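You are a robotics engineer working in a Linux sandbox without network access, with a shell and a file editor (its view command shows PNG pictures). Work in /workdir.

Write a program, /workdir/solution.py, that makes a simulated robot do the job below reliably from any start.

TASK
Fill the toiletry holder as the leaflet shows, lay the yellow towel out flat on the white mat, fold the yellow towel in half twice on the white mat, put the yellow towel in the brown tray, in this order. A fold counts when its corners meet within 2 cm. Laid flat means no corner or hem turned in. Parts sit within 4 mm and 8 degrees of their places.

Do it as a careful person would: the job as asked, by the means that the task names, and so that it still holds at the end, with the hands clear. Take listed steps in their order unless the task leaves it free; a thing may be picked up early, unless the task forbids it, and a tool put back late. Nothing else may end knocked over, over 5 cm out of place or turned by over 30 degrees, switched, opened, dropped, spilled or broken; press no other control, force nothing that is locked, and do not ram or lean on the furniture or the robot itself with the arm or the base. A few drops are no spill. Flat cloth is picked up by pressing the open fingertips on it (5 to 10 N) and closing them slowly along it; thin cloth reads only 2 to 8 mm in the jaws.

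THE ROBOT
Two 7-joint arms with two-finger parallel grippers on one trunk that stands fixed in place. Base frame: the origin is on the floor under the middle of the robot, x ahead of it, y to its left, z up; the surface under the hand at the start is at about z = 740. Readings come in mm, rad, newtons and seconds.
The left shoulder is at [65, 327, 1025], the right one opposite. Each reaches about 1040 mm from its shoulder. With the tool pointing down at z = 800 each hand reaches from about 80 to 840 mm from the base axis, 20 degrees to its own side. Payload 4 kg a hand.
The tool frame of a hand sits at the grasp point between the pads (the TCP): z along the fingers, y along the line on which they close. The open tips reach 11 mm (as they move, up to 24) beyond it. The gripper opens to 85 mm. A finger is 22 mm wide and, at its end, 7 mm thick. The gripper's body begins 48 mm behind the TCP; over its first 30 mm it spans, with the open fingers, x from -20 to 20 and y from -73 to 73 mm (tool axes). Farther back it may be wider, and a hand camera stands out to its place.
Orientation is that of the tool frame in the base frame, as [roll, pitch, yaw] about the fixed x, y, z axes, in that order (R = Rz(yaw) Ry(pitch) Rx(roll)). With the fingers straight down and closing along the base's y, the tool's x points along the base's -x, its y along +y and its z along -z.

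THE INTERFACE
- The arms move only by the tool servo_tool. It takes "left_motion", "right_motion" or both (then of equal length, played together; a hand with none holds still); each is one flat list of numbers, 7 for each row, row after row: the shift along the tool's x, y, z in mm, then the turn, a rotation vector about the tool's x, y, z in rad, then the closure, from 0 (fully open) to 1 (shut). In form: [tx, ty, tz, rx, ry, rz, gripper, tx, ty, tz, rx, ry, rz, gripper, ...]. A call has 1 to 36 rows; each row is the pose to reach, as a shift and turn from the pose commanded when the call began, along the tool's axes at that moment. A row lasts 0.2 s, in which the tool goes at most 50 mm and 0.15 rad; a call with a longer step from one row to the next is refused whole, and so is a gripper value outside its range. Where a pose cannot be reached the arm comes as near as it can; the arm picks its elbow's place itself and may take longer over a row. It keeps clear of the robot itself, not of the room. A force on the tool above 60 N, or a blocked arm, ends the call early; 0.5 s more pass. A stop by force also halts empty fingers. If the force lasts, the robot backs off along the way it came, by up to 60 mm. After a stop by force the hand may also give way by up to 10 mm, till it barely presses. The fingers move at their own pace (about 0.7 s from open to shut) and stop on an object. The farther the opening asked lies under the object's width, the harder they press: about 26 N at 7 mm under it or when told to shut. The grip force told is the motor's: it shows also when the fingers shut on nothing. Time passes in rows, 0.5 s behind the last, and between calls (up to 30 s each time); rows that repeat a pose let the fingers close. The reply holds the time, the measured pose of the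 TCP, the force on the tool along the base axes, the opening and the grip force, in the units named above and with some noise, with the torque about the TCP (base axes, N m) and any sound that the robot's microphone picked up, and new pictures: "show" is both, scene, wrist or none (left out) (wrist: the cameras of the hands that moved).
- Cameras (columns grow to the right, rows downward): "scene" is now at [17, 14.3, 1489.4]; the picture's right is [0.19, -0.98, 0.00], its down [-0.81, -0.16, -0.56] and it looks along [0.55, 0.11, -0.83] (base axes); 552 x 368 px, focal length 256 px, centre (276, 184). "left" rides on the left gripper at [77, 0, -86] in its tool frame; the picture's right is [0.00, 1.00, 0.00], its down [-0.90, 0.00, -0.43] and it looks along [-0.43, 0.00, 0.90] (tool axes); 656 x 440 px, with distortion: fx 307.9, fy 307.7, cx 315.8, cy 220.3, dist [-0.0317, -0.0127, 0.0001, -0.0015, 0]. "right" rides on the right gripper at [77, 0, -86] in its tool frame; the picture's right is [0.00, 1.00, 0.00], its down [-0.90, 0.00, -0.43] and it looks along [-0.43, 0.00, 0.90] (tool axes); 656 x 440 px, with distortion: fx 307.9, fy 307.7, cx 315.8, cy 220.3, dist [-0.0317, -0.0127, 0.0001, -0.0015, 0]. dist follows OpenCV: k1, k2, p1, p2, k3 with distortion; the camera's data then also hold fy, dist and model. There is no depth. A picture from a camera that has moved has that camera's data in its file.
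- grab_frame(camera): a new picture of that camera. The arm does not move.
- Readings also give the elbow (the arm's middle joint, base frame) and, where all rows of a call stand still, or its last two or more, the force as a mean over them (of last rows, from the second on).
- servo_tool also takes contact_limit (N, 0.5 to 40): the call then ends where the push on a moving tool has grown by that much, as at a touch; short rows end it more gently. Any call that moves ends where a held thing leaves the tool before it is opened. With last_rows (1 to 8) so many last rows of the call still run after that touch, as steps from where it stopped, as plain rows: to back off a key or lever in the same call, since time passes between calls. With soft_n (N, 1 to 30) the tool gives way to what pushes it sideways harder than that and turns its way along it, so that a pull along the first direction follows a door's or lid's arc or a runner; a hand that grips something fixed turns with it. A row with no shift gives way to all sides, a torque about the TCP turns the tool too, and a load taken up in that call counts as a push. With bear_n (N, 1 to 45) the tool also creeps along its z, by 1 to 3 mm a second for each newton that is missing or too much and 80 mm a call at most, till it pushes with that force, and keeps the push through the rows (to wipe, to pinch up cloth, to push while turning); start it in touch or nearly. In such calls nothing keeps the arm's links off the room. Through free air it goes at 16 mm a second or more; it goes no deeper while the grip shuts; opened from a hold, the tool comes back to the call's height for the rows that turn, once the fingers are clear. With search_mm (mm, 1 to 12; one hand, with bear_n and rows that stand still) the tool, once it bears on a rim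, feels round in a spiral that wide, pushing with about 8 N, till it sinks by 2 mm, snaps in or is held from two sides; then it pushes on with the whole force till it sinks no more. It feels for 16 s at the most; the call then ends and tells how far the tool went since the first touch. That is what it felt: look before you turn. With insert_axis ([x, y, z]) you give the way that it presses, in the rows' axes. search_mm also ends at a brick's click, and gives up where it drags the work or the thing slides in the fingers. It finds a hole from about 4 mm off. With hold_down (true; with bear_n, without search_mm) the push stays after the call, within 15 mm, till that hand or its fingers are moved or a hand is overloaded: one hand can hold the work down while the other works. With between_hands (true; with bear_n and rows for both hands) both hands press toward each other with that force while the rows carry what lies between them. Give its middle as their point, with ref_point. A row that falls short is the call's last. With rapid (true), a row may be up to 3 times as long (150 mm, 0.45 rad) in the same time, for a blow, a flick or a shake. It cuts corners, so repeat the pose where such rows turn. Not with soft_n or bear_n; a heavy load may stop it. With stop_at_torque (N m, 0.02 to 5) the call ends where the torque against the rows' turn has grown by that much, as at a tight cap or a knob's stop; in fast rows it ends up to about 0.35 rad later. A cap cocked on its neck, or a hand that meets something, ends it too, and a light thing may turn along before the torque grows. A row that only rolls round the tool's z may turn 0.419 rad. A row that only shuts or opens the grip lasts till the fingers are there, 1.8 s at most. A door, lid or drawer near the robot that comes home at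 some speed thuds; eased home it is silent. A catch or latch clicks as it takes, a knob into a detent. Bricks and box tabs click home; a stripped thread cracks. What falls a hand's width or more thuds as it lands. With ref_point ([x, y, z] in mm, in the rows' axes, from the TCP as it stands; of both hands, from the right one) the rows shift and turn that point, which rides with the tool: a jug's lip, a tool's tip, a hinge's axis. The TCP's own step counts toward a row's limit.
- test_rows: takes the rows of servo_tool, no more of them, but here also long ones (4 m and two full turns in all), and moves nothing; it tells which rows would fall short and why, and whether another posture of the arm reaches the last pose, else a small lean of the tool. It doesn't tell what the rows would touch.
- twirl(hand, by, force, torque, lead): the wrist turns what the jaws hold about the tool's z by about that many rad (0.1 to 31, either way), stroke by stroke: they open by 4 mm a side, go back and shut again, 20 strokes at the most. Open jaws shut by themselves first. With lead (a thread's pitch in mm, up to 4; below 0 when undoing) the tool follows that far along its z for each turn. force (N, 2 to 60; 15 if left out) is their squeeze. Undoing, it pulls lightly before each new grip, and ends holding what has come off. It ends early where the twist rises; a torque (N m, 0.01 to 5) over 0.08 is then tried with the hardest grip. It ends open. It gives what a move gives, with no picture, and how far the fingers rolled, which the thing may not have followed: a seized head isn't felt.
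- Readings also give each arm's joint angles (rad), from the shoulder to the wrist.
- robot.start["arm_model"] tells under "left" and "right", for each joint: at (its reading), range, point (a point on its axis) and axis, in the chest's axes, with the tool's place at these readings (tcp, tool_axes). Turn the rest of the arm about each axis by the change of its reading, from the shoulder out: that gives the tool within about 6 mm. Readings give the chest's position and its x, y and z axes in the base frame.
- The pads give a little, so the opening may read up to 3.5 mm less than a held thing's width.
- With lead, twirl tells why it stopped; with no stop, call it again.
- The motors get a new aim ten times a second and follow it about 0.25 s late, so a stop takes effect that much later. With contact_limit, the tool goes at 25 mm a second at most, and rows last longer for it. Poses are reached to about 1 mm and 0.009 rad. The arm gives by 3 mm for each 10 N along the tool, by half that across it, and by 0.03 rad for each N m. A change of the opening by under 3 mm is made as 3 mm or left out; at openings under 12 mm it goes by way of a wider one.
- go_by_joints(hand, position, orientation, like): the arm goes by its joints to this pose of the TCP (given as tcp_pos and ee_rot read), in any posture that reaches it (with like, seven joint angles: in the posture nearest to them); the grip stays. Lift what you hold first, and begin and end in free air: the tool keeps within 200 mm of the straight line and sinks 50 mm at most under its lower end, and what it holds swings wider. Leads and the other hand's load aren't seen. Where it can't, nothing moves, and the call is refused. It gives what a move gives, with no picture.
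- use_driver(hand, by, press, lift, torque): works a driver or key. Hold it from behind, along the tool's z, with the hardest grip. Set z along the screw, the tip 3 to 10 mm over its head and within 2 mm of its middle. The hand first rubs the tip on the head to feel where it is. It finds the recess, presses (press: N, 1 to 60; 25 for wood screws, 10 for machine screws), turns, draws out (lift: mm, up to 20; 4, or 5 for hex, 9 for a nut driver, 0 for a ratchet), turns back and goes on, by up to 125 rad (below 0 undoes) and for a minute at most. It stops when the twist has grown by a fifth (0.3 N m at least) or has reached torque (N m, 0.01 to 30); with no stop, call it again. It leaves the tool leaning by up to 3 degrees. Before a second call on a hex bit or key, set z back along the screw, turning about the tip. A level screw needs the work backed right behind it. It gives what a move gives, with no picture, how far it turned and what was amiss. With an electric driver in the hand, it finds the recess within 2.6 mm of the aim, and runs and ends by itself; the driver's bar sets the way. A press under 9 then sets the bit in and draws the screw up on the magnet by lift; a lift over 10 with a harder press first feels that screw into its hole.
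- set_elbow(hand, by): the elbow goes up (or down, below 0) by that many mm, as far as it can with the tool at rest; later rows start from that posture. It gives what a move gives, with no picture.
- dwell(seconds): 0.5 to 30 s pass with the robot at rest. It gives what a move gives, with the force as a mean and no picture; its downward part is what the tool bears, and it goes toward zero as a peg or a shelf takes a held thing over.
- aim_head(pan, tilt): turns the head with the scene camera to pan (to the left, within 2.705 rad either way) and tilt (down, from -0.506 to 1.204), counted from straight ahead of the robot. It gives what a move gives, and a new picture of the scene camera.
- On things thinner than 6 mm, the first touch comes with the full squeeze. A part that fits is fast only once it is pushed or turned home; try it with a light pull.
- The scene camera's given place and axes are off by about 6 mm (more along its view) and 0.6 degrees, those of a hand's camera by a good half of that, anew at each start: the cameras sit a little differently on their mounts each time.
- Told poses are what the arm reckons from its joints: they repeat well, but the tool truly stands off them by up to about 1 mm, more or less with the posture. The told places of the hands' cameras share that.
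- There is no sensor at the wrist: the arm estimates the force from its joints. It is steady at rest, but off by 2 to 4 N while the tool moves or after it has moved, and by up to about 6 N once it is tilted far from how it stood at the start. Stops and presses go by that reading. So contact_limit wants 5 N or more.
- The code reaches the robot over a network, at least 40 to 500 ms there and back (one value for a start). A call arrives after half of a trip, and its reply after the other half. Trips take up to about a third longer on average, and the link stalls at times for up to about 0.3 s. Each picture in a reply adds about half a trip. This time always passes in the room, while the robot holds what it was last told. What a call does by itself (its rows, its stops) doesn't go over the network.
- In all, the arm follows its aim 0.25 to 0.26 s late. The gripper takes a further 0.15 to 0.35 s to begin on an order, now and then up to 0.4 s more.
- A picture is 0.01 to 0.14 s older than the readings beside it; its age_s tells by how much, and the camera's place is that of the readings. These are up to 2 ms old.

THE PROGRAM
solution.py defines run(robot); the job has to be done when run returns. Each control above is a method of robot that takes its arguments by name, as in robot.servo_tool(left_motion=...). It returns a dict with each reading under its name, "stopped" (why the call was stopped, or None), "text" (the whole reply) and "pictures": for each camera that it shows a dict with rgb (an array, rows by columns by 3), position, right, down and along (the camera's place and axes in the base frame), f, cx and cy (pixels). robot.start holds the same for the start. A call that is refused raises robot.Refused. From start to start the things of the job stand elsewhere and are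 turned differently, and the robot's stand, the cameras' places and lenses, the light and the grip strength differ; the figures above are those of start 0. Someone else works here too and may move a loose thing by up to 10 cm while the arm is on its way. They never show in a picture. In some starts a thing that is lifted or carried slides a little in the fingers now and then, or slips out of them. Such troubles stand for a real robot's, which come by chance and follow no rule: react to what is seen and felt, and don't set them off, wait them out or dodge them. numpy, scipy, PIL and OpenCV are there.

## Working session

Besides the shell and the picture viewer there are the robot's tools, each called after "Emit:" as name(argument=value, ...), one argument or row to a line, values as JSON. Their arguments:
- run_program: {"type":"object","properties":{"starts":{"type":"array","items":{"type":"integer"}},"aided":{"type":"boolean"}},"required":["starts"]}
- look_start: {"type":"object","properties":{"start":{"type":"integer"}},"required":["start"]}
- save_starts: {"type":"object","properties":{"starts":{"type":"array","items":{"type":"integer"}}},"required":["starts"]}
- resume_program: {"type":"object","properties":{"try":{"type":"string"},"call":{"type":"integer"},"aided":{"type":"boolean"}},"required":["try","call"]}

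Start 0 reads:
clock: 0.0
left_tcp_pos: [444.1, 374.2, 1088.6]
left_ee_rot: [3.141, 0.002, 3.136]
left_ft_force: [0.0, 0.0, 0.0]
left_torque: [0.0, 0.0, 0.0]
left_gripper_width: 85.3
left_grip_force: 0.1
left_joint angles: [2.072, -0.73, 1.347, 1.552, 0.721, 1.733, 2.492]
left_elbow: [201.2, 567.0, 1343.0]
right_tcp_pos: [375.4, -21.7, 994.1]
right_ee_rot: [3.142, 0.0, -3.142]
right_ft_force: [0.0, 0.0, 0.0]
right_torque: [0.0, 0.0, 0.0]
right_gripper_width: 85.3
right_grip_force: 0.1
right_joint angles: [0.731, 0.363, -0.054, 1.583, 0.021, 1.197, 2.351]
right_elbow: [174.8, -234.0, 1417.8]
chest position: [0.2, 0.1, 1024.8]
chest axes: [[1.0, 0.0, 0.0], [0.0, 1.0, 0.0], [0.0, 0.0, 1.0]]
head pan, tilt: [0.194, 0.976]
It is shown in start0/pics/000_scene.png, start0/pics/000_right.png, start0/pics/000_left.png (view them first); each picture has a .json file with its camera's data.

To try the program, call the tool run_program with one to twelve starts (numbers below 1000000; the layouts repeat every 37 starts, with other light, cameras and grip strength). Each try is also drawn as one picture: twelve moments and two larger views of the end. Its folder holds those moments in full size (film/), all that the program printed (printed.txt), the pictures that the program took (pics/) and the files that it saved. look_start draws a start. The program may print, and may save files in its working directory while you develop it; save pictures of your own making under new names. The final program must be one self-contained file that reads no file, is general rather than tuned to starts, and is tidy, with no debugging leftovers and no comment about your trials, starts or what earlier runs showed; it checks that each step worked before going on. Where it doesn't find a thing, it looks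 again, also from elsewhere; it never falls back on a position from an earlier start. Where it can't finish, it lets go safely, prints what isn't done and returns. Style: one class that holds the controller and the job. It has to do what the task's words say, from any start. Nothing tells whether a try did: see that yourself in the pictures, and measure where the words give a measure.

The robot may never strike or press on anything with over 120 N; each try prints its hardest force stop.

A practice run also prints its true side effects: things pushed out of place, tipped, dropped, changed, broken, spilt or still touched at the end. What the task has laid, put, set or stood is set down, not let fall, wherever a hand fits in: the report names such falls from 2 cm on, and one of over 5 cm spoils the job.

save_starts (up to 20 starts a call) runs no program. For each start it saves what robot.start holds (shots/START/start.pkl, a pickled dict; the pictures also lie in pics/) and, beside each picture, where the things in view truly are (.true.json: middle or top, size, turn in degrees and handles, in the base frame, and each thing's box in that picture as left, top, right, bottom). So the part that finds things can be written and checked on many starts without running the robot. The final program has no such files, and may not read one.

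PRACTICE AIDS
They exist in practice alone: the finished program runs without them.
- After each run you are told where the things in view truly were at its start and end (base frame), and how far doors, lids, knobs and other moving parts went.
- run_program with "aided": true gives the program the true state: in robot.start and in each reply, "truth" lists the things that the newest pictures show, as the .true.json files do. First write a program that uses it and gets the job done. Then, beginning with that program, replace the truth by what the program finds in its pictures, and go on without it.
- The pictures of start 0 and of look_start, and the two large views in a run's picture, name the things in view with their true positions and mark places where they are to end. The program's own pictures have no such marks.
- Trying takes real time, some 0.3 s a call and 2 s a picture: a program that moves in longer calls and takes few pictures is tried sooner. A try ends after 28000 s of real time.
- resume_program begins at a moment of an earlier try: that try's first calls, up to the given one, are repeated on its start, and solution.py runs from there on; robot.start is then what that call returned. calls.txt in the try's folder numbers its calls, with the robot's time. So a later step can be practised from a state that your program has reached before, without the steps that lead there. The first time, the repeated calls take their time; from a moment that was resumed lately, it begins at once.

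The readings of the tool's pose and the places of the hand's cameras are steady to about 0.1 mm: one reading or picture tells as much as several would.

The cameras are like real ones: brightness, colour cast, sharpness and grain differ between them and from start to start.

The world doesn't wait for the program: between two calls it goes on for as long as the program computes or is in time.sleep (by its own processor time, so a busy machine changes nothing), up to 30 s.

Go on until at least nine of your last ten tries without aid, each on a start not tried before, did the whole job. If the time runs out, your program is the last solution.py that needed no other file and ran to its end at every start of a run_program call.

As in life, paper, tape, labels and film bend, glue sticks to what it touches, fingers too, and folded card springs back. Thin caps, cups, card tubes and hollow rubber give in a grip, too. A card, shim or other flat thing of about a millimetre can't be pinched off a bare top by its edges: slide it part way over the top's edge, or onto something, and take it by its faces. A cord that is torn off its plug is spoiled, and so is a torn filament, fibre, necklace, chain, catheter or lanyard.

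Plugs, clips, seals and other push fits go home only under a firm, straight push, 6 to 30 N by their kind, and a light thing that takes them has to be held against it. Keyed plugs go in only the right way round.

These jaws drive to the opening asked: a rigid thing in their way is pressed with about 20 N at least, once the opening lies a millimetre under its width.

```bash
cd /workdir; ls -laR . | head -50; nproc; free -g; python3 --version; cat start0/pics/*.json
```

```text
.:
total 16
drwxr-xr-x  4 agent agent 4096 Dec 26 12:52 .
drwxr-xr-x 22 root  root  4096 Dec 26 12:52 ..
drwxr-xr-x  2 agent agent 4096 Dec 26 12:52 pics
drwxr-xr-x  3 agent agent 4096 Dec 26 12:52 start0

./pics:
total 8
drwxr-xr-x 2 agent agent 4096 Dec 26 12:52 .
drwxr-xr-x 4 agent agent 4096 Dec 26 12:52 ..

./start0:
total 12
drwxr-xr-x 3 agent agent 4096 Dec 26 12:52 .
drwxr-xr-x 4 agent agent 4096 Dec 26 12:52 ..
drwxr-xr-x 2 agent agent 4096 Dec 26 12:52 pics

./start0/pics:
total 1028
drwxr-xr-x 2 agent agent   4096 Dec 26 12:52 .
drwxr-xr-x 3 agent agent   4096 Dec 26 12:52 ..
-rw-r--r-- 1 agent agent    272 Jan  1  1970 000_left.json
-rw-r--r-- 1 agent agent 342153 Jan  1  1970 000_left.png
-rw-r--r-- 1 agent agent    273 Jan  1  1970 000_right.json
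-rw-r--r-- 1 agent agent 342799 Jan  1  1970 000_right.png
-rw-r--r-- 1 agent agent    194 Jan  1  1970 000_scene.json
-rw-r--r-- 1 agent agent 341472 Jan  1  1970 000_scene.png
2
               total        used        free      shared  buff/cache   available
Mem:               3           0           3           0           0           3
Swap:              0           0           0
Python 3.13.15
{"position": [366.9, 374.2, 1174.0], "right": [0.0044, 1.0, -0.001], "down": [0.9014, -0.0036, 0.433], "along": [0.433, -0.0028, -0.9014], "f": 307.9, "cx": 315.8, "cy": 220.3, "fy": 307.7, "dist": [-0.0317, -0.0127, 0.0001, -0.0015, 0], "model": "radial", "age_s": 0.114}{"position": [298.8, -22.5, 1080.4], "right": [-0.0013, 1.0, -0.0018], "down": [0.9027, 0.002, 0.4303], "along": [0.4303, -0.0011, -0.9027], "f": 307.9, "cx": 315.8, "cy": 220.3, "fy": 307.7, "dist": [-0.0317, -0.0127, 0.0001, -0.0015, 0], "model": "radial", "age_s": 0.14}{"position": [17.0, 14.3, 1489.4], "right": [0.1924, -0.9813, 0.0], "down": [-0.8127, -0.1593, -0.5605], "along": [0.5501, 0.1078, -0.8281], "f": 256.5, "cx": 276.0, "cy": 184.0, "age_s": 0.121}
```

View /workdir/start0/pics/000_scene.png

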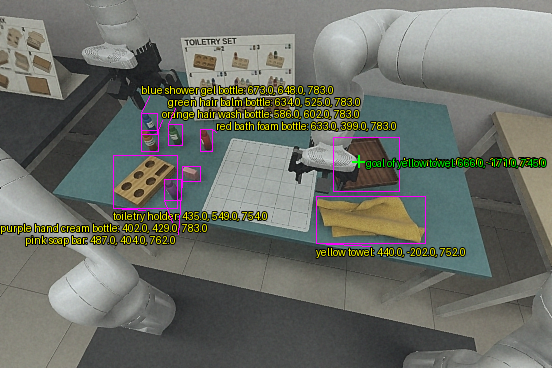

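View /workdir/start0/pics/000_right.png

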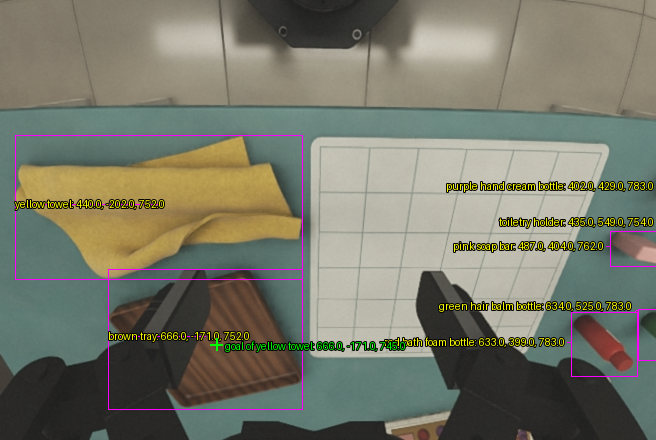

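View /workdir/start0/pics/000_left.png

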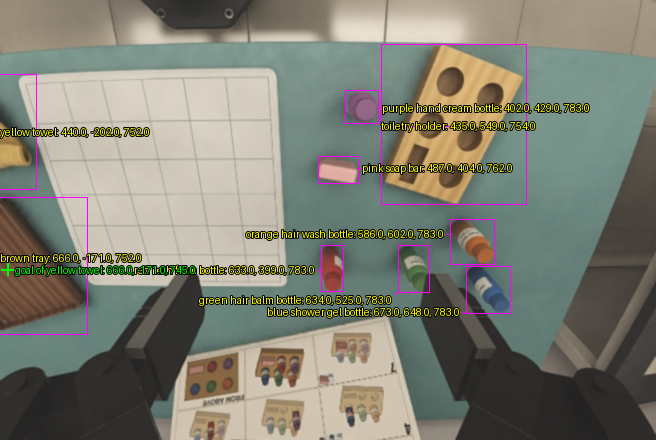

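Emit:
save_starts(
  starts=[0,1,2,3,4,5,6,7,8,9,10,11,12,13,14,15,16,17,18,19],
)

```text
shots/0: start.pkl, pics/000_scene.true.json, pics/000_right.true.json, pics/000_left.true.json
shots/1: start.pkl, pics/000_scene.true.json, pics/000_right.true.json, pics/000_left.true.json
shots/2: start.pkl, pics/000_scene.true.json, pics/000_right.true.json, pics/000_left.true.json
shots/3: start.pkl, pics/000_scene.true.json, pics/000_right.true.json, pics/000_left.true.json
shots/4: start.pkl, pics/000_scene.true.json, pics/000_right.true.json, pics/000_left.true.json
shots/5: start.pkl, pics/000_scene.true.json, pics/000_right.true.json, pics/000_left.true.json
shots/6: start.pkl, pics/000_scene.true.json, pics/000_right.true.json, pics/000_left.true.json
shots/7: start.pkl, pics/000_scene.true.json, pics/000_right.true.json, pics/000_left.true.json
shots/8: start.pkl, pics/000_scene.true.json, pics/000_right.true.json, pics/000_left.true.json
shots/9: start.pkl, pics/000_scene.true.json, pics/000_right.true.json, pics/000_left.true.json
shots/10: start.pkl, pics/000_scene.true.json, pics/000_right.true.json, pics/000_left.true.json
shots/11: start.pkl, pics/000_scene.true.json, pics/000_right.true.json, pics/000_left.true.json
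shots/12: start.pkl, pics/000_scene.true.json, pics/000_right.true.json, pics/000_left.true.json
shots/13: start.pkl, pics/000_scene.true.json, pics/000_right.true.json, pics/000_left.true.json
shots/14: start.pkl, pics/000_scene.true.json, pics/000_right.true.json, pics/000_left.true.json
shots/15: start.pkl, pics/000_scene.true.json, pics/000_right.true.json, pics/000_left.true.json
shots/16: start.pkl, pics/000_scene.true.json, pics/000_right.true.json, pics/000_left.true.json
shots/17: start.pkl, pics/000_scene.true.json, pics/000_right.true.json, pics/000_left.true.json
shots/18: start.pkl, pics/000_scene.true.json, pics/000_right.true.json, pics/000_left.true.json
shots/19: start.pkl, pics/000_scene.true.json, pics/000_right.true.json, pics/000_left.true.json
```

Emit:
look_start(
  start=1,
)

```text
clock: 0.0
left_tcp_pos: [501.1, 339.1, 1075.1]
left_ee_rot: [-3.141, 0.0, 3.141]
left_ft_force: [0.0, 0.0, 0.0]
left_torque: [0.0, 0.0, 0.0]
left_gripper_width: 85.2
left_grip_force: 0.0
left_joint angles: [0.634, 0.415, 1.014, 1.412, -0.351, 1.504, -2.777]
left_elbow: [206.1, 233.8, 1408.0]
right_tcp_pos: [536.4, -85.1, 996.5]
right_ee_rot: [-3.142, 0.002, -3.142]
right_ft_force: [0.0, 0.0, 0.0]
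right_torque: [0.0, 0.0, 0.0]
right_gripper_width: 85.2
right_grip_force: 0.1
right_joint angles: [0.182, 0.641, -0.559, 1.21, 0.33, 1.379, 2.429]
right_elbow: [306.2, -290.8, 1363.9]
chest position: [0.2, 0.2, 1024.8]
chest axes: [[1.0, 0.0, 0.0], [0.0, 1.0, 0.0], [0.0, 0.0, 1.0]]
head pan, tilt: [-0.024, 0.894]
pictures: runs/002_start1/pics/000_scene.png, runs/002_start1/pics/000_right.png, runs/002_start1/pics/000_left.png
```

```bash
cd /workdir; ls shots/0 shots/0/pics; cat shots/0/pics/000_scene.true.json; echo; python3 -c "
import pickle
s=pickle.load(open('shots/0/start.pkl','rb'))
for k,v in s.items():
    if k=='pictures':
        for c,p in v.items(): print(c,{a:(b if a!='rgb' else b.shape) for a,b in p.items()})
    else: print(k,repr(v))
"; python3 -c "import numpy,scipy,cv2,PIL;print(numpy.__version__,scipy.__version__,cv2.__version__,PIL.__version__)"; pip list 2>/dev/null
```

```text
shots/0:
pics
start.pkl

shots/0/pics:
000_left.json
000_left.png
000_left.true.json
000_right.json
000_right.png
000_right.true.json
000_scene.json
000_scene.png
000_scene.true.json
{"time_s": 0.0, "things": [{"name": "toiletry holder", "centre": [435.0, 549.0, 754.0], "size": [176.0, 112.0, 28.0], "yaw": -17.0, "tilt": 0, "foot_top_z": [740.0, 768.0], "box": [113, 155, 177, 208]}, {"name": "orange hair wash bottle", "centre": [586.0, 602.0, 783.0], "size": [32.0, 32.0, 86.0], "yaw": -42.0, "tilt": 0, "foot_top_z": [740.0, 826.0], "box": [141, 130, 158, 151]}, {"name": "green hair balm bottle", "centre": [634.0, 525.0, 783.0], "size": [32.0, 32.0, 86.0], "yaw": -119.0, "tilt": 0, "foot_top_z": [740.0, 826.0], "box": [168, 124, 182, 145]}, {"name": "blue shower gel bottle", "centre": [673.0, 648.0, 783.0], "size": [32.0, 32.0, 86.0], "yaw": 15.0, "tilt": 0, "foot_top_z": [740.0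, 826.0], "box": [141, 113, 157, 134]}, {"name": "purple hand cream bottle", "centre": [402.0, 429.0, 783.0], "size": [32.0, 32.0, 86.0], "yaw": 156.0, "tilt": 0, "foot_top_z": [740.0, 826.0], "box": [164, 179, 181, 200]}, {"name": "red bath foam bottle", "centre": [633.0, 399.0, 783.0], "size": [32.0, 32.0, 86.0], "yaw": 165.0, "tilt": 0, "foot_top_z": [740.0, 826.0], "box": [200, 129, 212, 151]}, {"name": "pink soap bar", "centre": [487.0, 404.0, 762.0], "size": [50.0, 20.0, 45.0], "yaw": -100.0, "tilt": 0, "foot_top_z": [740.0, 785.0], "box": [182, 166, 200, 181]}, {"name": "yellow towel", "centre": [440.0, -202.0, 752.0], "corners": [[477.0, -39.0, 756.0], [359.0, -99.0, 743.0], [391.0, -356.0, 747.0], [539.0, -295.0, 754.0]], "top_z": 773.0, "own_corners": [[359.0, -99.0, 743.0], [433.0, -375.0, 745.0], [514.0, -292.0, 743.0], [450.0, -35.0, 761.0]], "lies_open": 0.46, "box": [316, 196, 425, 243]}, {"name": "white mat", "top": [530.0, 150.0, 742.0], "size": [350.0, 340.0], "yaw": -90.0}, {"name": "brown tray", "top": [666.0, -171.0, 745.0], "size": [203.0, 203.0], "yaw": -71.0}, {"name": "brown tray", "centre": [666.0, -171.0, 752.0], "size": [215.0, 215.0, 24.0], "yaw": -71.0, "tilt": 0, "foot_top_z": [740.0, 764.0], "box": [333, 137, 399, 191]}]}
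stopped None
text 'clock: 0.0\nleft_tcp_pos: [444.1, 374.2, 1088.6]\nleft_ee_rot: [3.141, 0.002, 3.136]\nleft_ft_force: [0.0, 0.0, 0.0]\nleft_torque: [0.0, 0.0, 0.0]\nleft_gripper_width: 85.3\nleft_grip_force: 0.1\nleft_joint angles: [2.072, -0.73, 1.347, 1.552, 0.721, 1.733, 2.492]\nleft_elbow: [201.2, 567.0, 1343.0]\nright_tcp_pos: [375.4, -21.7, 994.1]\nright_ee_rot: [3.142, 0.0, -3.142]\nright_ft_force: [0.0, 0.0, 0.0]\nright_torque: [0.0, 0.0, 0.0]\nright_gripper_width: 85.3\nright_grip_force: 0.1\nright_joint angles: [0.731, 0.363, -0.054, 1.583, 0.021, 1.197, 2.351]\nright_elbow: [174.8, -234.0, 1417.8]\nchest position: [0.2, 0.1, 1024.8]\nchest axes: [[1.0, 0.0, 0.0], [0.0, 1.0, 0.0], [0.0, 0.0, 1.0]]\nhead pan, tilt: [0.194, 0.976]'
clock 0.0
left_tcp_pos [444.1, 374.2, 1088.6]
left_ee_rot [3.141, 0.002, 3.136]
left_ft_force [0.0, 0.0, 0.0]
left_torque [0.0, 0.0, 0.0]
left_gripper_width 85.3
left_grip_force 0.1
left_joint angles [2.072, -0.73, 1.347, 1.552, 0.721, 1.733, 2.492]
left_elbow [201.2, 567.0, 1343.0]
right_tcp_pos [375.4, -21.7, 994.1]
right_ee_rot [3.142, 0.0, -3.142]
right_ft_force [0.0, 0.0, 0.0]
right_torque [0.0, 0.0, 0.0]
right_gripper_width 85.3
right_grip_force 0.1
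right_joint angles [0.731, 0.363, -0.054, 1.583, 0.021, 1.197, 2.351]
right_elbow [174.8, -234.0, 1417.8]
chest position [0.2, 0.1, 1024.8]
chest axes [[1.0, 0.0, 0.0], [0.0, 1.0, 0.0], [0.0, 0.0, 1.0]]
head pan, tilt [0.194, 0.976]
scene {'position': array([  17. ,   14.3, 1489.4]), 'right': array([ 0.1924, -0.9813,  0.    ]), 'down': array([-0.8127, -0.1593, -0.5605]), 'along': array([ 0.5501,  0.1078, -0.8281]), 'f': 256.5, 'cx': 276.0, 'cy': 184.0, 'age_s': 0.121, 'rgb': (368, 552, 3)}
right {'position': array([ 298.8,  -22.5, 1080.4]), 'right': array([-0.0013,  1.    , -0.0018]), 'down': array([0.9027, 0.002 , 0.4303]), 'along': array([ 0.4303, -0.0011, -0.9027]), 'f': 307.9, 'cx': 315.8, 'cy': 220.3, 'fy': 307.7, 'dist': array([-0.0317, -0.0127,  0.0001, -0.0015,  0.    ]), 'model': 'radial', 'age_s': 0.14, 'rgb': (440, 656, 3)}
left {'position': array([ 366.9,  374.2, 1174. ]), 'right': array([ 0.0044,  1.    , -0.001 ]), 'down': array([ 0.9014, -0.0036,  0.433 ]), 'along': array([ 0.433 , -0.0028, -0.9014]), 'f': 307.9, 'cx': 315.8, 'cy': 220.3, 'fy': 307.7, 'dist': array([-0.0317, -0.0127,  0.0001, -0.0015,  0.    ]), 'model': 'radial', 'age_s': 0.114, 'rgb': (440, 656, 3)}
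arm_model {'left': {'at': [2.07171, -0.72885, 1.34705, 1.5509, 0.7203, 1.73276, 2.49163], 'range': [[-3.05433, 3.05433], [-2.19911, 2.19911], [-3.05433, 3.05433], [0.03491, 2.53073], [-3.05433, 3.05433], [-2.04204, 2.04204], [-3.05433, 3.05433]], 'point': [[60.0, 330.0, -128.4], [64.7, 327.4, 0.0], [137.6, 447.3, 156.9], [201.4, 566.8, 318.0], [360.9, 438.0, 356.1], [443.7, 374.1, 373.3], [443.9, 374.1, 205.8]], 'axis': [[0.0, 0.0, -1.0], [0.8772, -0.4802, 0.0], [0.3198, 0.5842, 0.746], [0.5439, 0.5315, -0.6494], [0.782, -0.6016, 0.1627], [0.6095, 0.7928, 0.0019], [0.0023, 0.0007, -1.0]], 'slides': [False, False, False, False, False, False, False], 'tcp': [444.3, 374.2, 63.8], 'tool_axes': [[-1.0, 0.0055, -0.0023], [0.0055, 1.0, 0.0007], [0.0023, 0.0007, -1.0]]}, 'right': {'at': [0.73164, 0.3632, -0.05498, 1.58266, 0.02077, 1.19677, 2.35061], 'range': [[-3.05433, 3.05433], [-2.19911, 2.19911], [-3.05433, 3.05433], [0.03491, 2.53073], [-3.05433, 3.05433], [-2.04204, 2.04204], [-3.05433, 3.05433]], 'point': [[60.0, -330.0, -128.4], [63.6, -334.0, 0.0], [123.5, -288.8, 196.7], [174.6, -234.3, 393.4], [306.5, -91.9, 317.3], [375.7, -21.7, 278.5], [375.5, -21.7, 111.1]], 'axis': [[0.0, 0.0, 1.0], [-0.6681, 0.744, 0.0], [-0.2644, -0.2374, -0.9348], [-0.7053, 0.7087, 0.0195], [-0.6546, -0.6616, 0.3659], [-0.7108, 0.7034, 0.0002], [0.0006, 0.0002, 1.0]], 'slides': [False, False, False, False, False, False, False], 'tcp': [375.4, -21.7, -31.0], 'tool_axes': [[-1.0, 0.0004, 0.0006], [0.0004, 1.0, -0.0002], [-0.0006, -0.0002, -1.0]]}}
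2.3.5 1.16.1 4.12.0 12.3.0
```

Emit:
save_starts(
  starts=[20,21,22,23,24,25,26,27,28,29,30,31,32,33,34,35,36],
)

```text
shots/20: start.pkl, pics/000_scene.true.json, pics/000_right.true.json, pics/000_left.true.json
shots/21: start.pkl, pics/000_scene.true.json, pics/000_right.true.json, pics/000_left.true.json
shots/22: start.pkl, pics/000_scene.true.json, pics/000_right.true.json, pics/000_left.true.json
shots/23: start.pkl, pics/000_scene.true.json, pics/000_right.true.json, pics/000_left.true.json
shots/24: start.pkl, pics/000_scene.true.json, pics/000_right.true.json, pics/000_left.true.json
shots/25: start.pkl, pics/000_scene.true.json, pics/000_right.true.json, pics/000_left.true.json
shots/26: start.pkl, pics/000_scene.true.json, pics/000_right.true.json, pics/000_left.true.json
shots/27: start.pkl, pics/000_scene.true.json, pics/000_right.true.json, pics/000_left.true.json
shots/28: start.pkl, pics/000_scene.true.json, pics/000_right.true.json, pics/000_left.true.json
shots/29: start.pkl, pics/000_scene.true.json, pics/000_right.true.json, pics/000_left.true.json
shots/30: start.pkl, pics/000_scene.true.json, pics/000_right.true.json, pics/000_left.true.json
shots/31: start.pkl, pics/000_scene.true.json, pics/000_right.true.json, pics/000_left.true.json
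shots/32: start.pkl, pics/000_scene.true.json, pics/000_right.true.json, pics/000_left.true.json
shots/33: start.pkl, pics/000_scene.true.json, pics/000_right.true.json, pics/000_left.true.json
shots/34: start.pkl, pics/000_scene.true.json, pics/000_right.true.json, pics/000_left.true.json
shots/35: start.pkl, pics/000_scene.true.json, pics/000_right.true.json, pics/000_left.true.json
shots/36: start.pkl, pics/000_scene.true.json, pics/000_right.true.json, pics/000_left.true.json
```

```bash
cd /workdir; mkdir -p dev; cat > dev/mont.py <<'E'
import sys,pickle,numpy as np
from PIL import Image,ImageDraw
def mont(ims,cols,out,labels=None):
    w=max(i.shape[1] for i in ims);h=max(i.shape[0] for i in ims)
    rows=(len(ims)+cols-1)//cols
    M=Image.new('RGB',(w*cols,h*rows))
    for k,i in enumerate(ims):
        im=Image.fromarray(np.ascontiguousarray(i))
        if labels: ImageDraw.Draw(im).text((4,4),str(labels[k]),fill=(255,0,0))
        M.paste(im,((k%cols)*w,(k//cols)*h))
    M.save(out)
if __name__=='__main__':
    for b in range(0,37,12):
        ss=list(range(b,min(37,b+12)))
        mont([pickle.load(open(f'shots/{s}/start.pkl','rb'))['pictures']['scene']['rgb'] for s in ss],3,f'dev/m{b}.png',ss)
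E
python3 dev/mont.py; python3 - <<'E'
import json
for s in range(37):
    T={}
    for c in ['scene','left','right']:
        for t in json.load(open(f'/workdir/shots/{s}/pics/000_{c}.true.json'))['things']:
            T[t['name']+('_top' if 'top' in t else '')]=t
    print('==',s)
    print('; '.join(f"{k.split()[0]+' '+k.split()[-1]} {[int(a) for a in t.get('centre',t.get('top'))]} {[int(a) for a in t.get('size',[])]} {t.get('yaw','')}" for k,t in T.items()))
E
```

```text
== 0
toiletry holder [435, 549, 754] [176, 112, 28] -17.0; orange bottle [586, 602, 783] [32, 32, 86] -42.0; green bottle [634, 525, 783] [32, 32, 86] -119.0; blue bottle [673, 648, 783] [32, 32, 86] 15.0; purple bottle [402, 429, 783] [32, 32, 86] 156.0; red bottle [633, 399, 783] [32, 32, 86] 165.0; pink bar [487, 404, 762] [50, 20, 45] -100.0; yellow towel [440, -202, 752] [] ; white mat_top [530, 150, 742] [350, 340] -90.0; brown tray_top [666, -171, 745] [203, 203] -71.0; brown tray [666, -171, 752] [215, 215, 24] -71.0
== 1
toiletry holder [518, 423, 754] [176, 112, 28] -90.0; orange bottle [627, 405, 783] [32, 32, 86] 125.0; green bottle [794, 452, 783] [32, 32, 86] -11.0; blue bottle [730, 315, 783] [32, 32, 86] -57.0; purple bottle [641, 342, 783] [32, 32, 86] -34.0; red bottle [729, 477, 783] [32, 32, 86] 102.0; pink bar [794, 344, 762] [50, 20, 45] -143.0; yellow towel [531, -301, 752] [] ; white mat_top [630, 100, 742] [350, 340] -90.0; brown tray_top [768, -243, 745] [203, 203] -92.0; brown tray [768, -243, 752] [215, 215, 24] -92.0
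== 2
toiletry holder [404, 402, 754] [176, 112, 28] -101.0; orange bottle [669, 343, 783] [32, 32, 86] 16.0; green bottle [597, 391, 783] [32, 32, 86] 157.0; blue bottle [451, 589, 783] [32, 32, 86] 10.0; purple bottle [576, 561, 783] [32, 32, 86] -25.0; red bottle [680, 470, 783] [32, 32, 86] -89.0; pink bar [505, 535, 762] [50, 20, 45] 165.0; yellow towel [424, -325, 752] [] ; white mat_top [530, 100, 742] [350, 340] -90.0; brown tray_top [691, -243, 745] [203, 203] -59.0; toiletry leaflet [881, 290, 873] [420, 193, 265] -104.0
== 3
toiletry holder [474, 494, 754] [176, 112, 28] -98.0; orange bottle [597, 435, 783] [32, 32, 86] -172.0; green bottle [742, 511, 783] [32, 32, 86] -84.0; blue bottle [530, 363, 783] [32, 32, 86] 20.0; purple bottle [642, 490, 783] [32, 32, 86] -91.0; red bottle [439, 359, 783] [32, 32, 86] -142.0; pink bar [731, 381, 762] [50, 20, 45] 117.0; yellow towel [494, -249, 752] [] ; white mat_top [580, 150, 742] [350, 340] -90.0; brown tray_top [697, -180, 745] [203, 203] -93.0; brown tray [697, -180, 752] [215, 215, 24] -93.0
== 4
toiletry holder [446, 442, 754] [176, 112, 28] -80.0; orange bottle [674, 420, 783] [32, 32, 86] 168.0; green bottle [606, 421, 783] [32, 32, 86] 175.0; blue bottle [580, 483, 783] [32, 32, 86] 74.0; purple bottle [672, 353, 783] [32, 32, 86] -39.0; red bottle [500, 647, 783] [32, 32, 86] 6.0; pink bar [675, 601, 762] [50, 20, 45] 26.0; yellow towel [436, -255, 752] [] ; white mat_top [530, 150, 742] [350, 340] -90.0; brown tray_top [687, -169, 745] [203, 203] -94.0
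== 5
toiletry holder [431, 295, 754] [176, 112, 28] -93.0; orange bottle [496, 467, 783] [32, 32, 86] -150.0; green bottle [662, 368, 783] [32, 32, 86] -120.0; blue bottle [536, 191, 783] [32, 32, 86] -69.0; purple bottle [672, 475, 783] [32, 32, 86] 10.0; red bottle [634, 217, 783] [32, 32, 86] 110.0; pink bar [575, 483, 762] [50, 20, 45] -93.0; yellow towel [431, -392, 752] [] ; white mat_top [530, 0, 742] [350, 340] -90.0; brown tray_top [704, -338, 745] [203, 203] -79.0; brown tray [704, -338, 752] [215, 215, 24] -79.0; toiletry leaflet [905, 139, 873] [420, 193, 265] -79.0
== 6
toiletry holder [611, 237, 756] [176, 112, 28] 3.0; orange bottle [699, 360, 783] [32, 32, 86] 160.0; green bottle [746, 241, 783] [32, 32, 86] -79.0; blue bottle [489, 368, 783] [32, 32, 86] 160.0; purple bottle [780, 343, 783] [32, 32, 86] 81.0; red bottle [651, 437, 783] [32, 32, 86] -149.0; pink bar [581, 429, 762] [50, 20, 45] -167.0; yellow towel [532, -364, 752] [] ; white mat_top [630, 50, 742] [350, 340] -90.0; brown tray_top [826, -282, 745] [203, 203] -105.0
== 7
toiletry holder [576, 314, 755] [176, 112, 28] 84.0; orange bottle [709, 294, 783] [32, 32, 86] 155.0; green bottle [581, 469, 783] [32, 32, 86] 73.0; blue bottle [675, 455, 783] [32, 32, 86] -119.0; purple bottle [775, 455, 783] [32, 32, 86] 103.0; red bottle [731, 391, 783] [32, 32, 86] -118.0; pink bar [513, 462, 762] [50, 20, 45] 2.0; yellow towel [524, -350, 752] [] ; white mat_top [630, 50, 742] [350, 340] -90.0; brown tray_top [830, -277, 745] [203, 203] -71.0
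== 8
toiletry holder [527, 390, 754] [176, 112, 28] -89.0; orange bottle [679, 474, 783] [32, 32, 86] 176.0; green bottle [790, 437, 783] [32, 32, 86] -39.0; blue bottle [728, 362, 783] [32, 32, 86] -169.0; purple bottle [483, 523, 783] [32, 32, 86] -46.0; red bottle [658, 397, 783] [32, 32, 86] -168.0; pink bar [667, 322, 762] [50, 20, 45] -55.0; yellow towel [524, -274, 752] [] ; white mat_top [630, 100, 742] [350, 340] -90.0; brown tray_top [757, -203, 745] [203, 203] -91.0
== 9
toiletry holder [418, 437, 754] [176, 112, 28] -96.0; orange bottle [522, 516, 783] [32, 32, 86] 142.0; green bottle [669, 502, 783] [32, 32, 86] 115.0; blue bottle [594, 389, 783] [32, 32, 86] 134.0; purple bottle [441, 615, 783] [32, 32, 86] -1.0; red bottle [586, 517, 783] [32, 32, 86] -130.0; pink bar [681, 389, 762] [50, 20, 45] -74.0; yellow towel [425, -203, 752] [] ; white mat_top [530, 150, 742] [350, 340] -90.0; brown tray_top [666, -206, 745] [203, 203] -78.0
== 10
toiletry holder [517, 342, 756] [176, 112, 28] -84.0; orange bottle [669, 465, 783] [32, 32, 86] 67.0; green bottle [456, 495, 783] [32, 32, 86] 157.0; blue bottle [400, 411, 783] [32, 32, 86] 111.0; purple bottle [680, 375, 783] [32, 32, 86] -26.0; red bottle [575, 493, 783] [32, 32, 86] -80.0; pink bar [592, 570, 762] [50, 20, 45] 114.0; yellow towel [427, -203, 752] [] ; white mat_top [530, 150, 742] [350, 340] -90.0; brown tray_top [661, -197, 745] [203, 203] -79.0; brown tray [661, -197, 752] [215, 215, 24] -79.0
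== 11
toiletry holder [413, 466, 754] [176, 112, 28] -84.0; orange bottle [724, 381, 783] [32, 32, 86] -82.0; green bottle [590, 643, 783] [32, 32, 86] -76.0; blue bottle [515, 349, 783] [32, 32, 86] -158.0; purple bottle [536, 453, 783] [32, 32, 86] 40.0; red bottle [670, 368, 783] [32, 32, 86] 108.0; pink bar [636, 436, 762] [50, 20, 45] -120.0; yellow towel [447, -202, 752] [] ; white mat_top [530, 150, 742] [350, 340] -90.0; brown tray_top [724, -168, 745] [203, 203] -91.0
== 12
toiletry holder [447, 357, 756] [176, 112, 28] -111.0; orange bottle [579, 377, 783] [32, 32, 86] -167.0; green bottle [730, 449, 783] [32, 32, 86] 66.0; blue bottle [386, 587, 783] [32, 32, 86] 97.0; purple bottle [498, 539, 783] [32, 32, 86] 116.0; red bottle [703, 374, 783] [32, 32, 86] 99.0; pink bar [675, 463, 762] [50, 20, 45] 102.0; yellow towel [437, -248, 752] [] ; white mat_top [530, 150, 742] [350, 340] -90.0; brown tray_top [686, -182, 745] [203, 203] -100.0; brown tray [686, -182, 752] [215, 215, 24] -100.0
== 13
toiletry holder [513, 407, 754] [176, 112, 28] -98.0; orange bottle [641, 356, 783] [32, 32, 86] 107.0; green bottle [819, 445, 783] [32, 32, 86] -117.0; blue bottle [527, 554, 783] [32, 32, 86] 61.0; purple bottle [691, 610, 783] [32, 32, 86] 122.0; red bottle [675, 451, 783] [32, 32, 86] 0.0; pink bar [750, 410, 762] [50, 20, 45] -107.0; yellow towel [466, -288, 752] [] ; white mat_top [580, 100, 742] [350, 340] -90.0; brown tray_top [737, -224, 745] [203, 203] -90.0; brown tray [737, -224, 752] [215, 215, 24] -90.0
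== 14
toiletry holder [523, 421, 754] [176, 112, 28] -83.0; orange bottle [664, 458, 783] [32, 32, 86] 113.0; green bottle [774, 403, 783] [32, 32, 86] -7.0; blue bottle [744, 457, 783] [32, 32, 86] -14.0; purple bottle [793, 348, 783] [32, 32, 86] -65.0; red bottle [495, 559, 783] [32, 32, 86] -20.0; pink bar [720, 566, 762] [50, 20, 45] -152.0; yellow towel [531, -249, 752] [] ; white mat_top [630, 100, 742] [350, 340] -90.0; brown tray_top [749, -209, 745] [203, 203] -86.0; brown tray [749, -209, 752] [215, 215, 24] -86.0
== 15
toiletry holder [428, 429, 754] [176, 112, 28] -90.0; orange bottle [636, 419, 783] [32, 32, 86] -100.0; green bottle [627, 528, 783] [32, 32, 86] 58.0; blue bottle [472, 594, 783] [32, 32, 86] -173.0; purple bottle [545, 438, 783] [32, 32, 86] 58.0; red bottle [519, 645, 783] [32, 32, 86] 0.0; pink bar [753, 546, 762] [50, 20, 45] 63.0; yellow towel [434, -248, 752] [] ; white mat_top [530, 150, 742] [350, 340] -90.0; brown tray_top [671, -190, 745] [203, 203] -94.0; brown tray [671, -190, 752] [215, 215, 24] -94.0
== 16
toiletry holder [432, 344, 756] [176, 112, 28] -166.0; orange bottle [659, 574, 783] [32, 32, 86] -124.0; green bottle [413, 599, 783] [32, 32, 86] -9.0; blue bottle [384, 468, 783] [32, 32, 86] -172.0; purple bottle [610, 407, 783] [32, 32, 86] 112.0; red bottle [732, 464, 783] [32, 32, 86] 97.0; pink bar [609, 470, 762] [50, 20, 45] -19.0; yellow towel [436, -259, 752] [] ; white mat_top [530, 150, 742] [350, 340] -90.0; brown tray_top [675, -171, 745] [203, 203] -95.0
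== 17
toiletry holder [408, 340, 754] [176, 112, 28] 101.0; orange bottle [768, 417, 783] [32, 32, 86] 165.0; green bottle [563, 334, 783] [32, 32, 86] -52.0; blue bottle [710, 455, 783] [32, 32, 86] -148.0; purple bottle [595, 426, 783] [32, 32, 86] -89.0; red bottle [646, 314, 783] [32, 32, 86] 71.0; pink bar [529, 453, 762] [50, 20, 45] -173.0; yellow towel [440, -339, 752] [] ; white mat_top [530, 50, 742] [350, 340] -90.0; brown tray_top [721, -252, 745] [203, 203] -80.0
== 18
toiletry holder [420, 360, 755] [176, 112, 28] -90.0; orange bottle [689, 633, 783] [32, 32, 86] 157.0; green bottle [565, 366, 783] [32, 32, 86] -27.0; blue bottle [499, 568, 783] [32, 32, 86] -82.0; purple bottle [757, 539, 783] [32, 32, 86] -179.0; red bottle [631, 390, 783] [32, 32, 86] -119.0; pink bar [541, 501, 762] [50, 20, 45] -160.0; yellow towel [425, -246, 752] [] ; white mat_top [530, 150, 742] [350, 340] -90.0; brown tray_top [652, -172, 745] [203, 203] -85.0; brown tray [652, -172, 752] [215, 215, 24] -85.0
== 19
toiletry holder [470, 385, 754] [176, 112, 28] -92.0; orange bottle [582, 617, 783] [32, 32, 86] 85.0; green bottle [695, 395, 783] [32, 32, 86] -109.0; blue bottle [627, 393, 783] [32, 32, 86] 149.0; purple bottle [507, 528, 783] [32, 32, 86] -168.0; red bottle [803, 467, 783] [32, 32, 86] -33.0; pink bar [629, 315, 762] [50, 20, 45] 52.0; yellow towel [479, -300, 752] [] ; white mat_top [580, 100, 742] [350, 340] -90.0; brown tray_top [736, -230, 745] [203, 203] -58.0
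== 20
toiletry holder [483, 389, 754] [176, 112, 28] -91.0; orange bottle [675, 300, 783] [32, 32, 86] 47.0; green bottle [606, 457, 783] [32, 32, 86] -144.0; blue bottle [531, 522, 783] [32, 32, 86] 120.0; purple bottle [600, 330, 783] [32, 32, 86] -82.0; red bottle [659, 372, 783] [32, 32, 86] -89.0; pink bar [756, 423, 762] [50, 20, 45] 117.0; yellow towel [484, -305, 752] [] ; white mat_top [580, 100, 742] [350, 340] -90.0; brown tray_top [794, -222, 745] [203, 203] -84.0; toiletry leaflet [909, 314, 873] [420, 193, 265] -92.0
== 21
toiletry holder [472, 393, 754] [176, 112, 28] -96.0; orange bottle [641, 417, 783] [32, 32, 86] -169.0; green bottle [615, 336, 783] [32, 32, 86] 86.0; blue bottle [605, 508, 783] [32, 32, 86] -123.0; purple bottle [739, 406, 783] [32, 32, 86] 136.0; red bottle [695, 338, 783] [32, 32, 86] -13.0; pink bar [395, 562, 762] [50, 20, 45] -61.0; yellow towel [431, -338, 752] [] ; white mat_top [530, 100, 742] [350, 340] -90.0; brown tray_top [672, -241, 745] [203, 203] -99.0; brown tray [672, -241, 752] [215, 215, 24] -99.0
== 22
toiletry holder [417, 309, 755] [176, 112, 28] 81.0; orange bottle [548, 275, 783] [32, 32, 86] -55.0; green bottle [716, 113, 783] [32, 32, 86] -69.0; blue bottle [737, 514, 783] [32, 32, 86] -120.0; purple bottle [411, 497, 783] [32, 32, 86] -122.0; red bottle [595, 388, 783] [32, 32, 86] 164.0; pink bar [687, 370, 762] [50, 20, 45] -88.0; yellow towel [445, -305, 753] [] ; white mat_top [530, 50, 742] [350, 340] -90.0; brown tray_top [655, -296, 745] [203, 203] -94.0; brown tray [655, -296, 752] [215, 215, 24] -94.0
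== 23
toiletry holder [587, 253, 756] [176, 112, 28] -126.0; orange bottle [725, 397, 783] [32, 32, 86] 93.0; green bottle [810, 463, 783] [32, 32, 86] -166.0; blue bottle [608, 511, 783] [32, 32, 86] 136.0; purple bottle [741, 294, 783] [32, 32, 86] -27.0; red bottle [804, 333, 783] [32, 32, 86] 72.0; pink bar [574, 425, 762] [50, 20, 45] 79.0; yellow towel [530, -301, 752] [] ; white mat_top [630, 50, 742] [350, 340] -90.0; brown tray_top [759, -267, 745] [203, 203] -84.0; brown tray [759, -267, 752] [215, 215, 24] -84.0
== 24
toiletry holder [463, 417, 754] [176, 112, 28] -91.0; orange bottle [718, 340, 783] [32, 32, 86] -93.0; green bottle [718, 425, 783] [32, 32, 86] 128.0; blue bottle [665, 321, 783] [32, 32, 86] 89.0; purple bottle [716, 544, 783] [32, 32, 86] -160.0; red bottle [563, 389, 783] [32, 32, 86] -156.0; pink bar [577, 479, 762] [50, 20, 45] -115.0; yellow towel [488, -300, 752] [] ; white mat_top [580, 100, 742] [350, 340] -90.0; brown tray_top [729, -218, 745] [203, 203] -93.0; toiletry leaflet [916, 297, 873] [420, 193, 265] -88.0
== 25
toiletry holder [467, 286, 756] [176, 112, 28] -55.0; orange bottle [685, 411, 783] [32, 32, 86] -23.0; green bottle [620, 370, 783] [32, 32, 86] 24.0; blue bottle [672, 528, 783] [32, 32, 86] -152.0; purple bottle [507, 582, 783] [32, 32, 86] 168.0; red bottle [392, 459, 783] [32, 32, 86] -158.0; pink bar [691, 326, 762] [50, 20, 45] -5.0; yellow towel [423, -295, 752] [] ; white mat_top [530, 100, 742] [350, 340] -90.0; brown tray_top [656, -237, 745] [203, 203] -96.0; toiletry leaflet [896, 245, 873] [420, 193, 265] -108.0; brown tray [656, -237, 752] [215, 215, 24] -96.0
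== 26
toiletry holder [470, 430, 754] [176, 112, 28] -89.0; orange bottle [648, 510, 783] [32, 32, 86] 40.0; green bottle [620, 368, 783] [32, 32, 86] 78.0; blue bottle [598, 426, 783] [32, 32, 86] -123.0; purple bottle [516, 596, 783] [32, 32, 86] 163.0; red bottle [717, 530, 783] [32, 32, 86] 84.0; pink bar [780, 376, 762] [50, 20, 45] 177.0; yellow towel [475, -210, 752] [] ; white mat_top [580, 150, 742] [350, 340] -90.0; brown tray_top [752, -190, 745] [203, 203] -73.0
== 27
toiletry holder [548, 262, 755] [176, 112, 28] -68.0; orange bottle [706, 337, 783] [32, 32, 86] 126.0; green bottle [728, 277, 783] [32, 32, 86] -109.0; blue bottle [505, 415, 783] [32, 32, 86] 109.0; purple bottle [899, 357, 783] [32, 32, 86] 114.0; red bottle [678, 412, 783] [32, 32, 86] 3.0; pink bar [721, 523, 762] [50, 20, 45] -42.0; yellow towel [529, -331, 752] [] ; white mat_top [630, 50, 742] [350, 340] -90.0; brown tray_top [763, -282, 745] [203, 203] -77.0; brown tray [763, -282, 752] [215, 215, 24] -77.0
== 28
toiletry holder [422, 341, 754] [176, 112, 28] -90.0; orange bottle [411, 527, 783] [32, 32, 86] 87.0; green bottle [637, 305, 783] [32, 32, 86] -124.0; blue bottle [573, 250, 783] [32, 32, 86] -142.0; purple bottle [557, 475, 783] [32, 32, 86] -103.0; red bottle [555, 542, 783] [32, 32, 86] -57.0; pink bar [573, 393, 762] [50, 20, 45] -21.0; yellow towel [433, -335, 752] [] ; white mat_top [530, 50, 742] [350, 340] -90.0; brown tray_top [706, -292, 745] [203, 203] -94.0; toiletry leaflet [815, 257, 873] [420, 193, 265] -85.0; brown tray [706, -292, 752] [215, 215, 24] -94.0
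== 29
toiletry holder [527, 329, 754] [176, 112, 28] -99.0; orange bottle [676, 490, 783] [32, 32, 86] 156.0; green bottle [679, 303, 783] [32, 32, 86] -16.0; blue bottle [805, 347, 783] [32, 32, 86] 97.0; purple bottle [680, 404, 783] [32, 32, 86] -157.0; red bottle [719, 221, 783] [32, 32, 86] 24.0; pink bar [833, 223, 762] [50, 20, 45] 126.0; yellow towel [539, -413, 752] [] ; white mat_top [630, 0, 742] [350, 340] -90.0; brown tray_top [769, -344, 745] [203, 203] -92.0; brown tray [769, -344, 752] [215, 215, 24] -92.0
== 30
toiletry holder [418, 351, 754] [176, 112, 28] -85.0; orange bottle [659, 433, 783] [32, 32, 86] -67.0; green bottle [709, 266, 783] [32, 32, 86] 101.0; blue bottle [595, 413, 783] [32, 32, 86] 115.0; purple bottle [563, 274, 783] [32, 32, 86] 126.0; red bottle [521, 350, 783] [32, 32, 86] -49.0; pink bar [573, 490, 762] [50, 20, 45] -137.0; yellow towel [423, -340, 752] [] ; white mat_top [530, 50, 742] [350, 340] -90.0; brown tray_top [711, -277, 745] [203, 203] -97.0; brown tray [711, -277, 752] [215, 215, 24] -97.0
== 31
toiletry holder [421, 450, 754] [176, 112, 28] 88.0; orange bottle [652, 483, 783] [32, 32, 86] 30.0; green bottle [447, 311, 783] [32, 32, 86] 169.0; blue bottle [588, 315, 783] [32, 32, 86] 78.0; purple bottle [518, 296, 783] [32, 32, 86] -21.0; red bottle [535, 473, 783] [32, 32, 86] 136.0; pink bar [693, 332, 762] [50, 20, 45] -28.0; yellow towel [422, -315, 752] [] ; white mat_top [530, 50, 742] [350, 340] -90.0; brown tray_top [760, -255, 745] [203, 203] -81.0
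== 32
toiletry holder [420, 353, 754] [176, 112, 28] -87.0; orange bottle [651, 363, 783] [32, 32, 86] 106.0; green bottle [467, 553, 783] [32, 32, 86] -112.0; blue bottle [577, 322, 783] [32, 32, 86] -17.0; purple bottle [594, 498, 783] [32, 32, 86] -144.0; red bottle [597, 423, 783] [32, 32, 86] 147.0; pink bar [521, 348, 762] [50, 20, 45] 90.0; yellow towel [431, -339, 752] [] ; white mat_top [530, 50, 742] [350, 340] -90.0; brown tray_top [681, -248, 745] [203, 203] -87.0; brown tray [681, -248, 752] [215, 215, 24] -87.0
== 33
toiletry holder [409, 288, 754] [176, 112, 28] -94.0; orange bottle [562, 294, 783] [32, 32, 86] 34.0; green bottle [485, 421, 783] [32, 32, 86] -43.0; blue bottle [509, 517, 783] [32, 32, 86] 25.0; purple bottle [568, 204, 783] [32, 32, 86] 77.0; red bottle [718, 211, 783] [32, 32, 86] 83.0; pink bar [678, 437, 762] [50, 20, 45] 101.0; yellow towel [430, -425, 752] [] ; white mat_top [530, 0, 742] [350, 340] -90.0; brown tray_top [676, -352, 745] [203, 203] -118.0; brown tray [676, -352, 752] [215, 215, 24] -118.0
== 34
toiletry holder [402, 435, 754] [176, 112, 28] -90.0; orange bottle [541, 405, 783] [32, 32, 86] 64.0; green bottle [651, 401, 783] [32, 32, 86] -145.0; blue bottle [614, 320, 783] [32, 32, 86] -134.0; purple bottle [512, 474, 783] [32, 32, 86] 17.0; red bottle [691, 324, 783] [32, 32, 86] -6.0; pink bar [583, 506, 762] [50, 20, 45] 82.0; yellow towel [421, -306, 752] [] ; white mat_top [530, 100, 742] [350, 340] -90.0; brown tray_top [707, -240, 745] [203, 203] -110.0; brown tray [707, -240, 752] [215, 215, 24] -110.0; toiletry leaflet [857, 217, 873] [420, 193, 265] -79.0
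== 35
toiletry holder [425, 440, 754] [176, 112, 28] -99.0; orange bottle [548, 530, 783] [32, 32, 86] 176.0; green bottle [608, 460, 783] [32, 32, 86] 1.0; blue bottle [584, 343, 783] [32, 32, 86] -89.0; purple bottle [529, 325, 783] [32, 32, 86] -92.0; red bottle [665, 367, 783] [32, 32, 86] 81.0; pink bar [675, 496, 762] [50, 20, 45] -179.0; yellow towel [433, -266, 752] [] ; white mat_top [530, 100, 742] [350, 340] -90.0; brown tray_top [657, -218, 745] [203, 203] -81.0; brown tray [657, -218, 752] [215, 215, 24] -81.0
== 36
toiletry holder [543, 380, 754] [176, 112, 28] -85.0; orange bottle [794, 435, 783] [32, 32, 86] -26.0; green bottle [675, 345, 783] [32, 32, 86] 161.0; blue bottle [726, 251, 783] [32, 32, 86] 17.0; purple bottle [664, 287, 783] [32, 32, 86] -30.0; red bottle [827, 353, 783] [32, 32, 86] 78.0; pink bar [609, 512, 762] [50, 20, 45] 31.0; yellow towel [537, -336, 752] [] ; white mat_top [630, 50, 742] [350, 340] -90.0; brown tray_top [777, -295, 745] [203, 203] -95.0; brown tray [777, -295, 752] [215, 215, 24] -95.0
```

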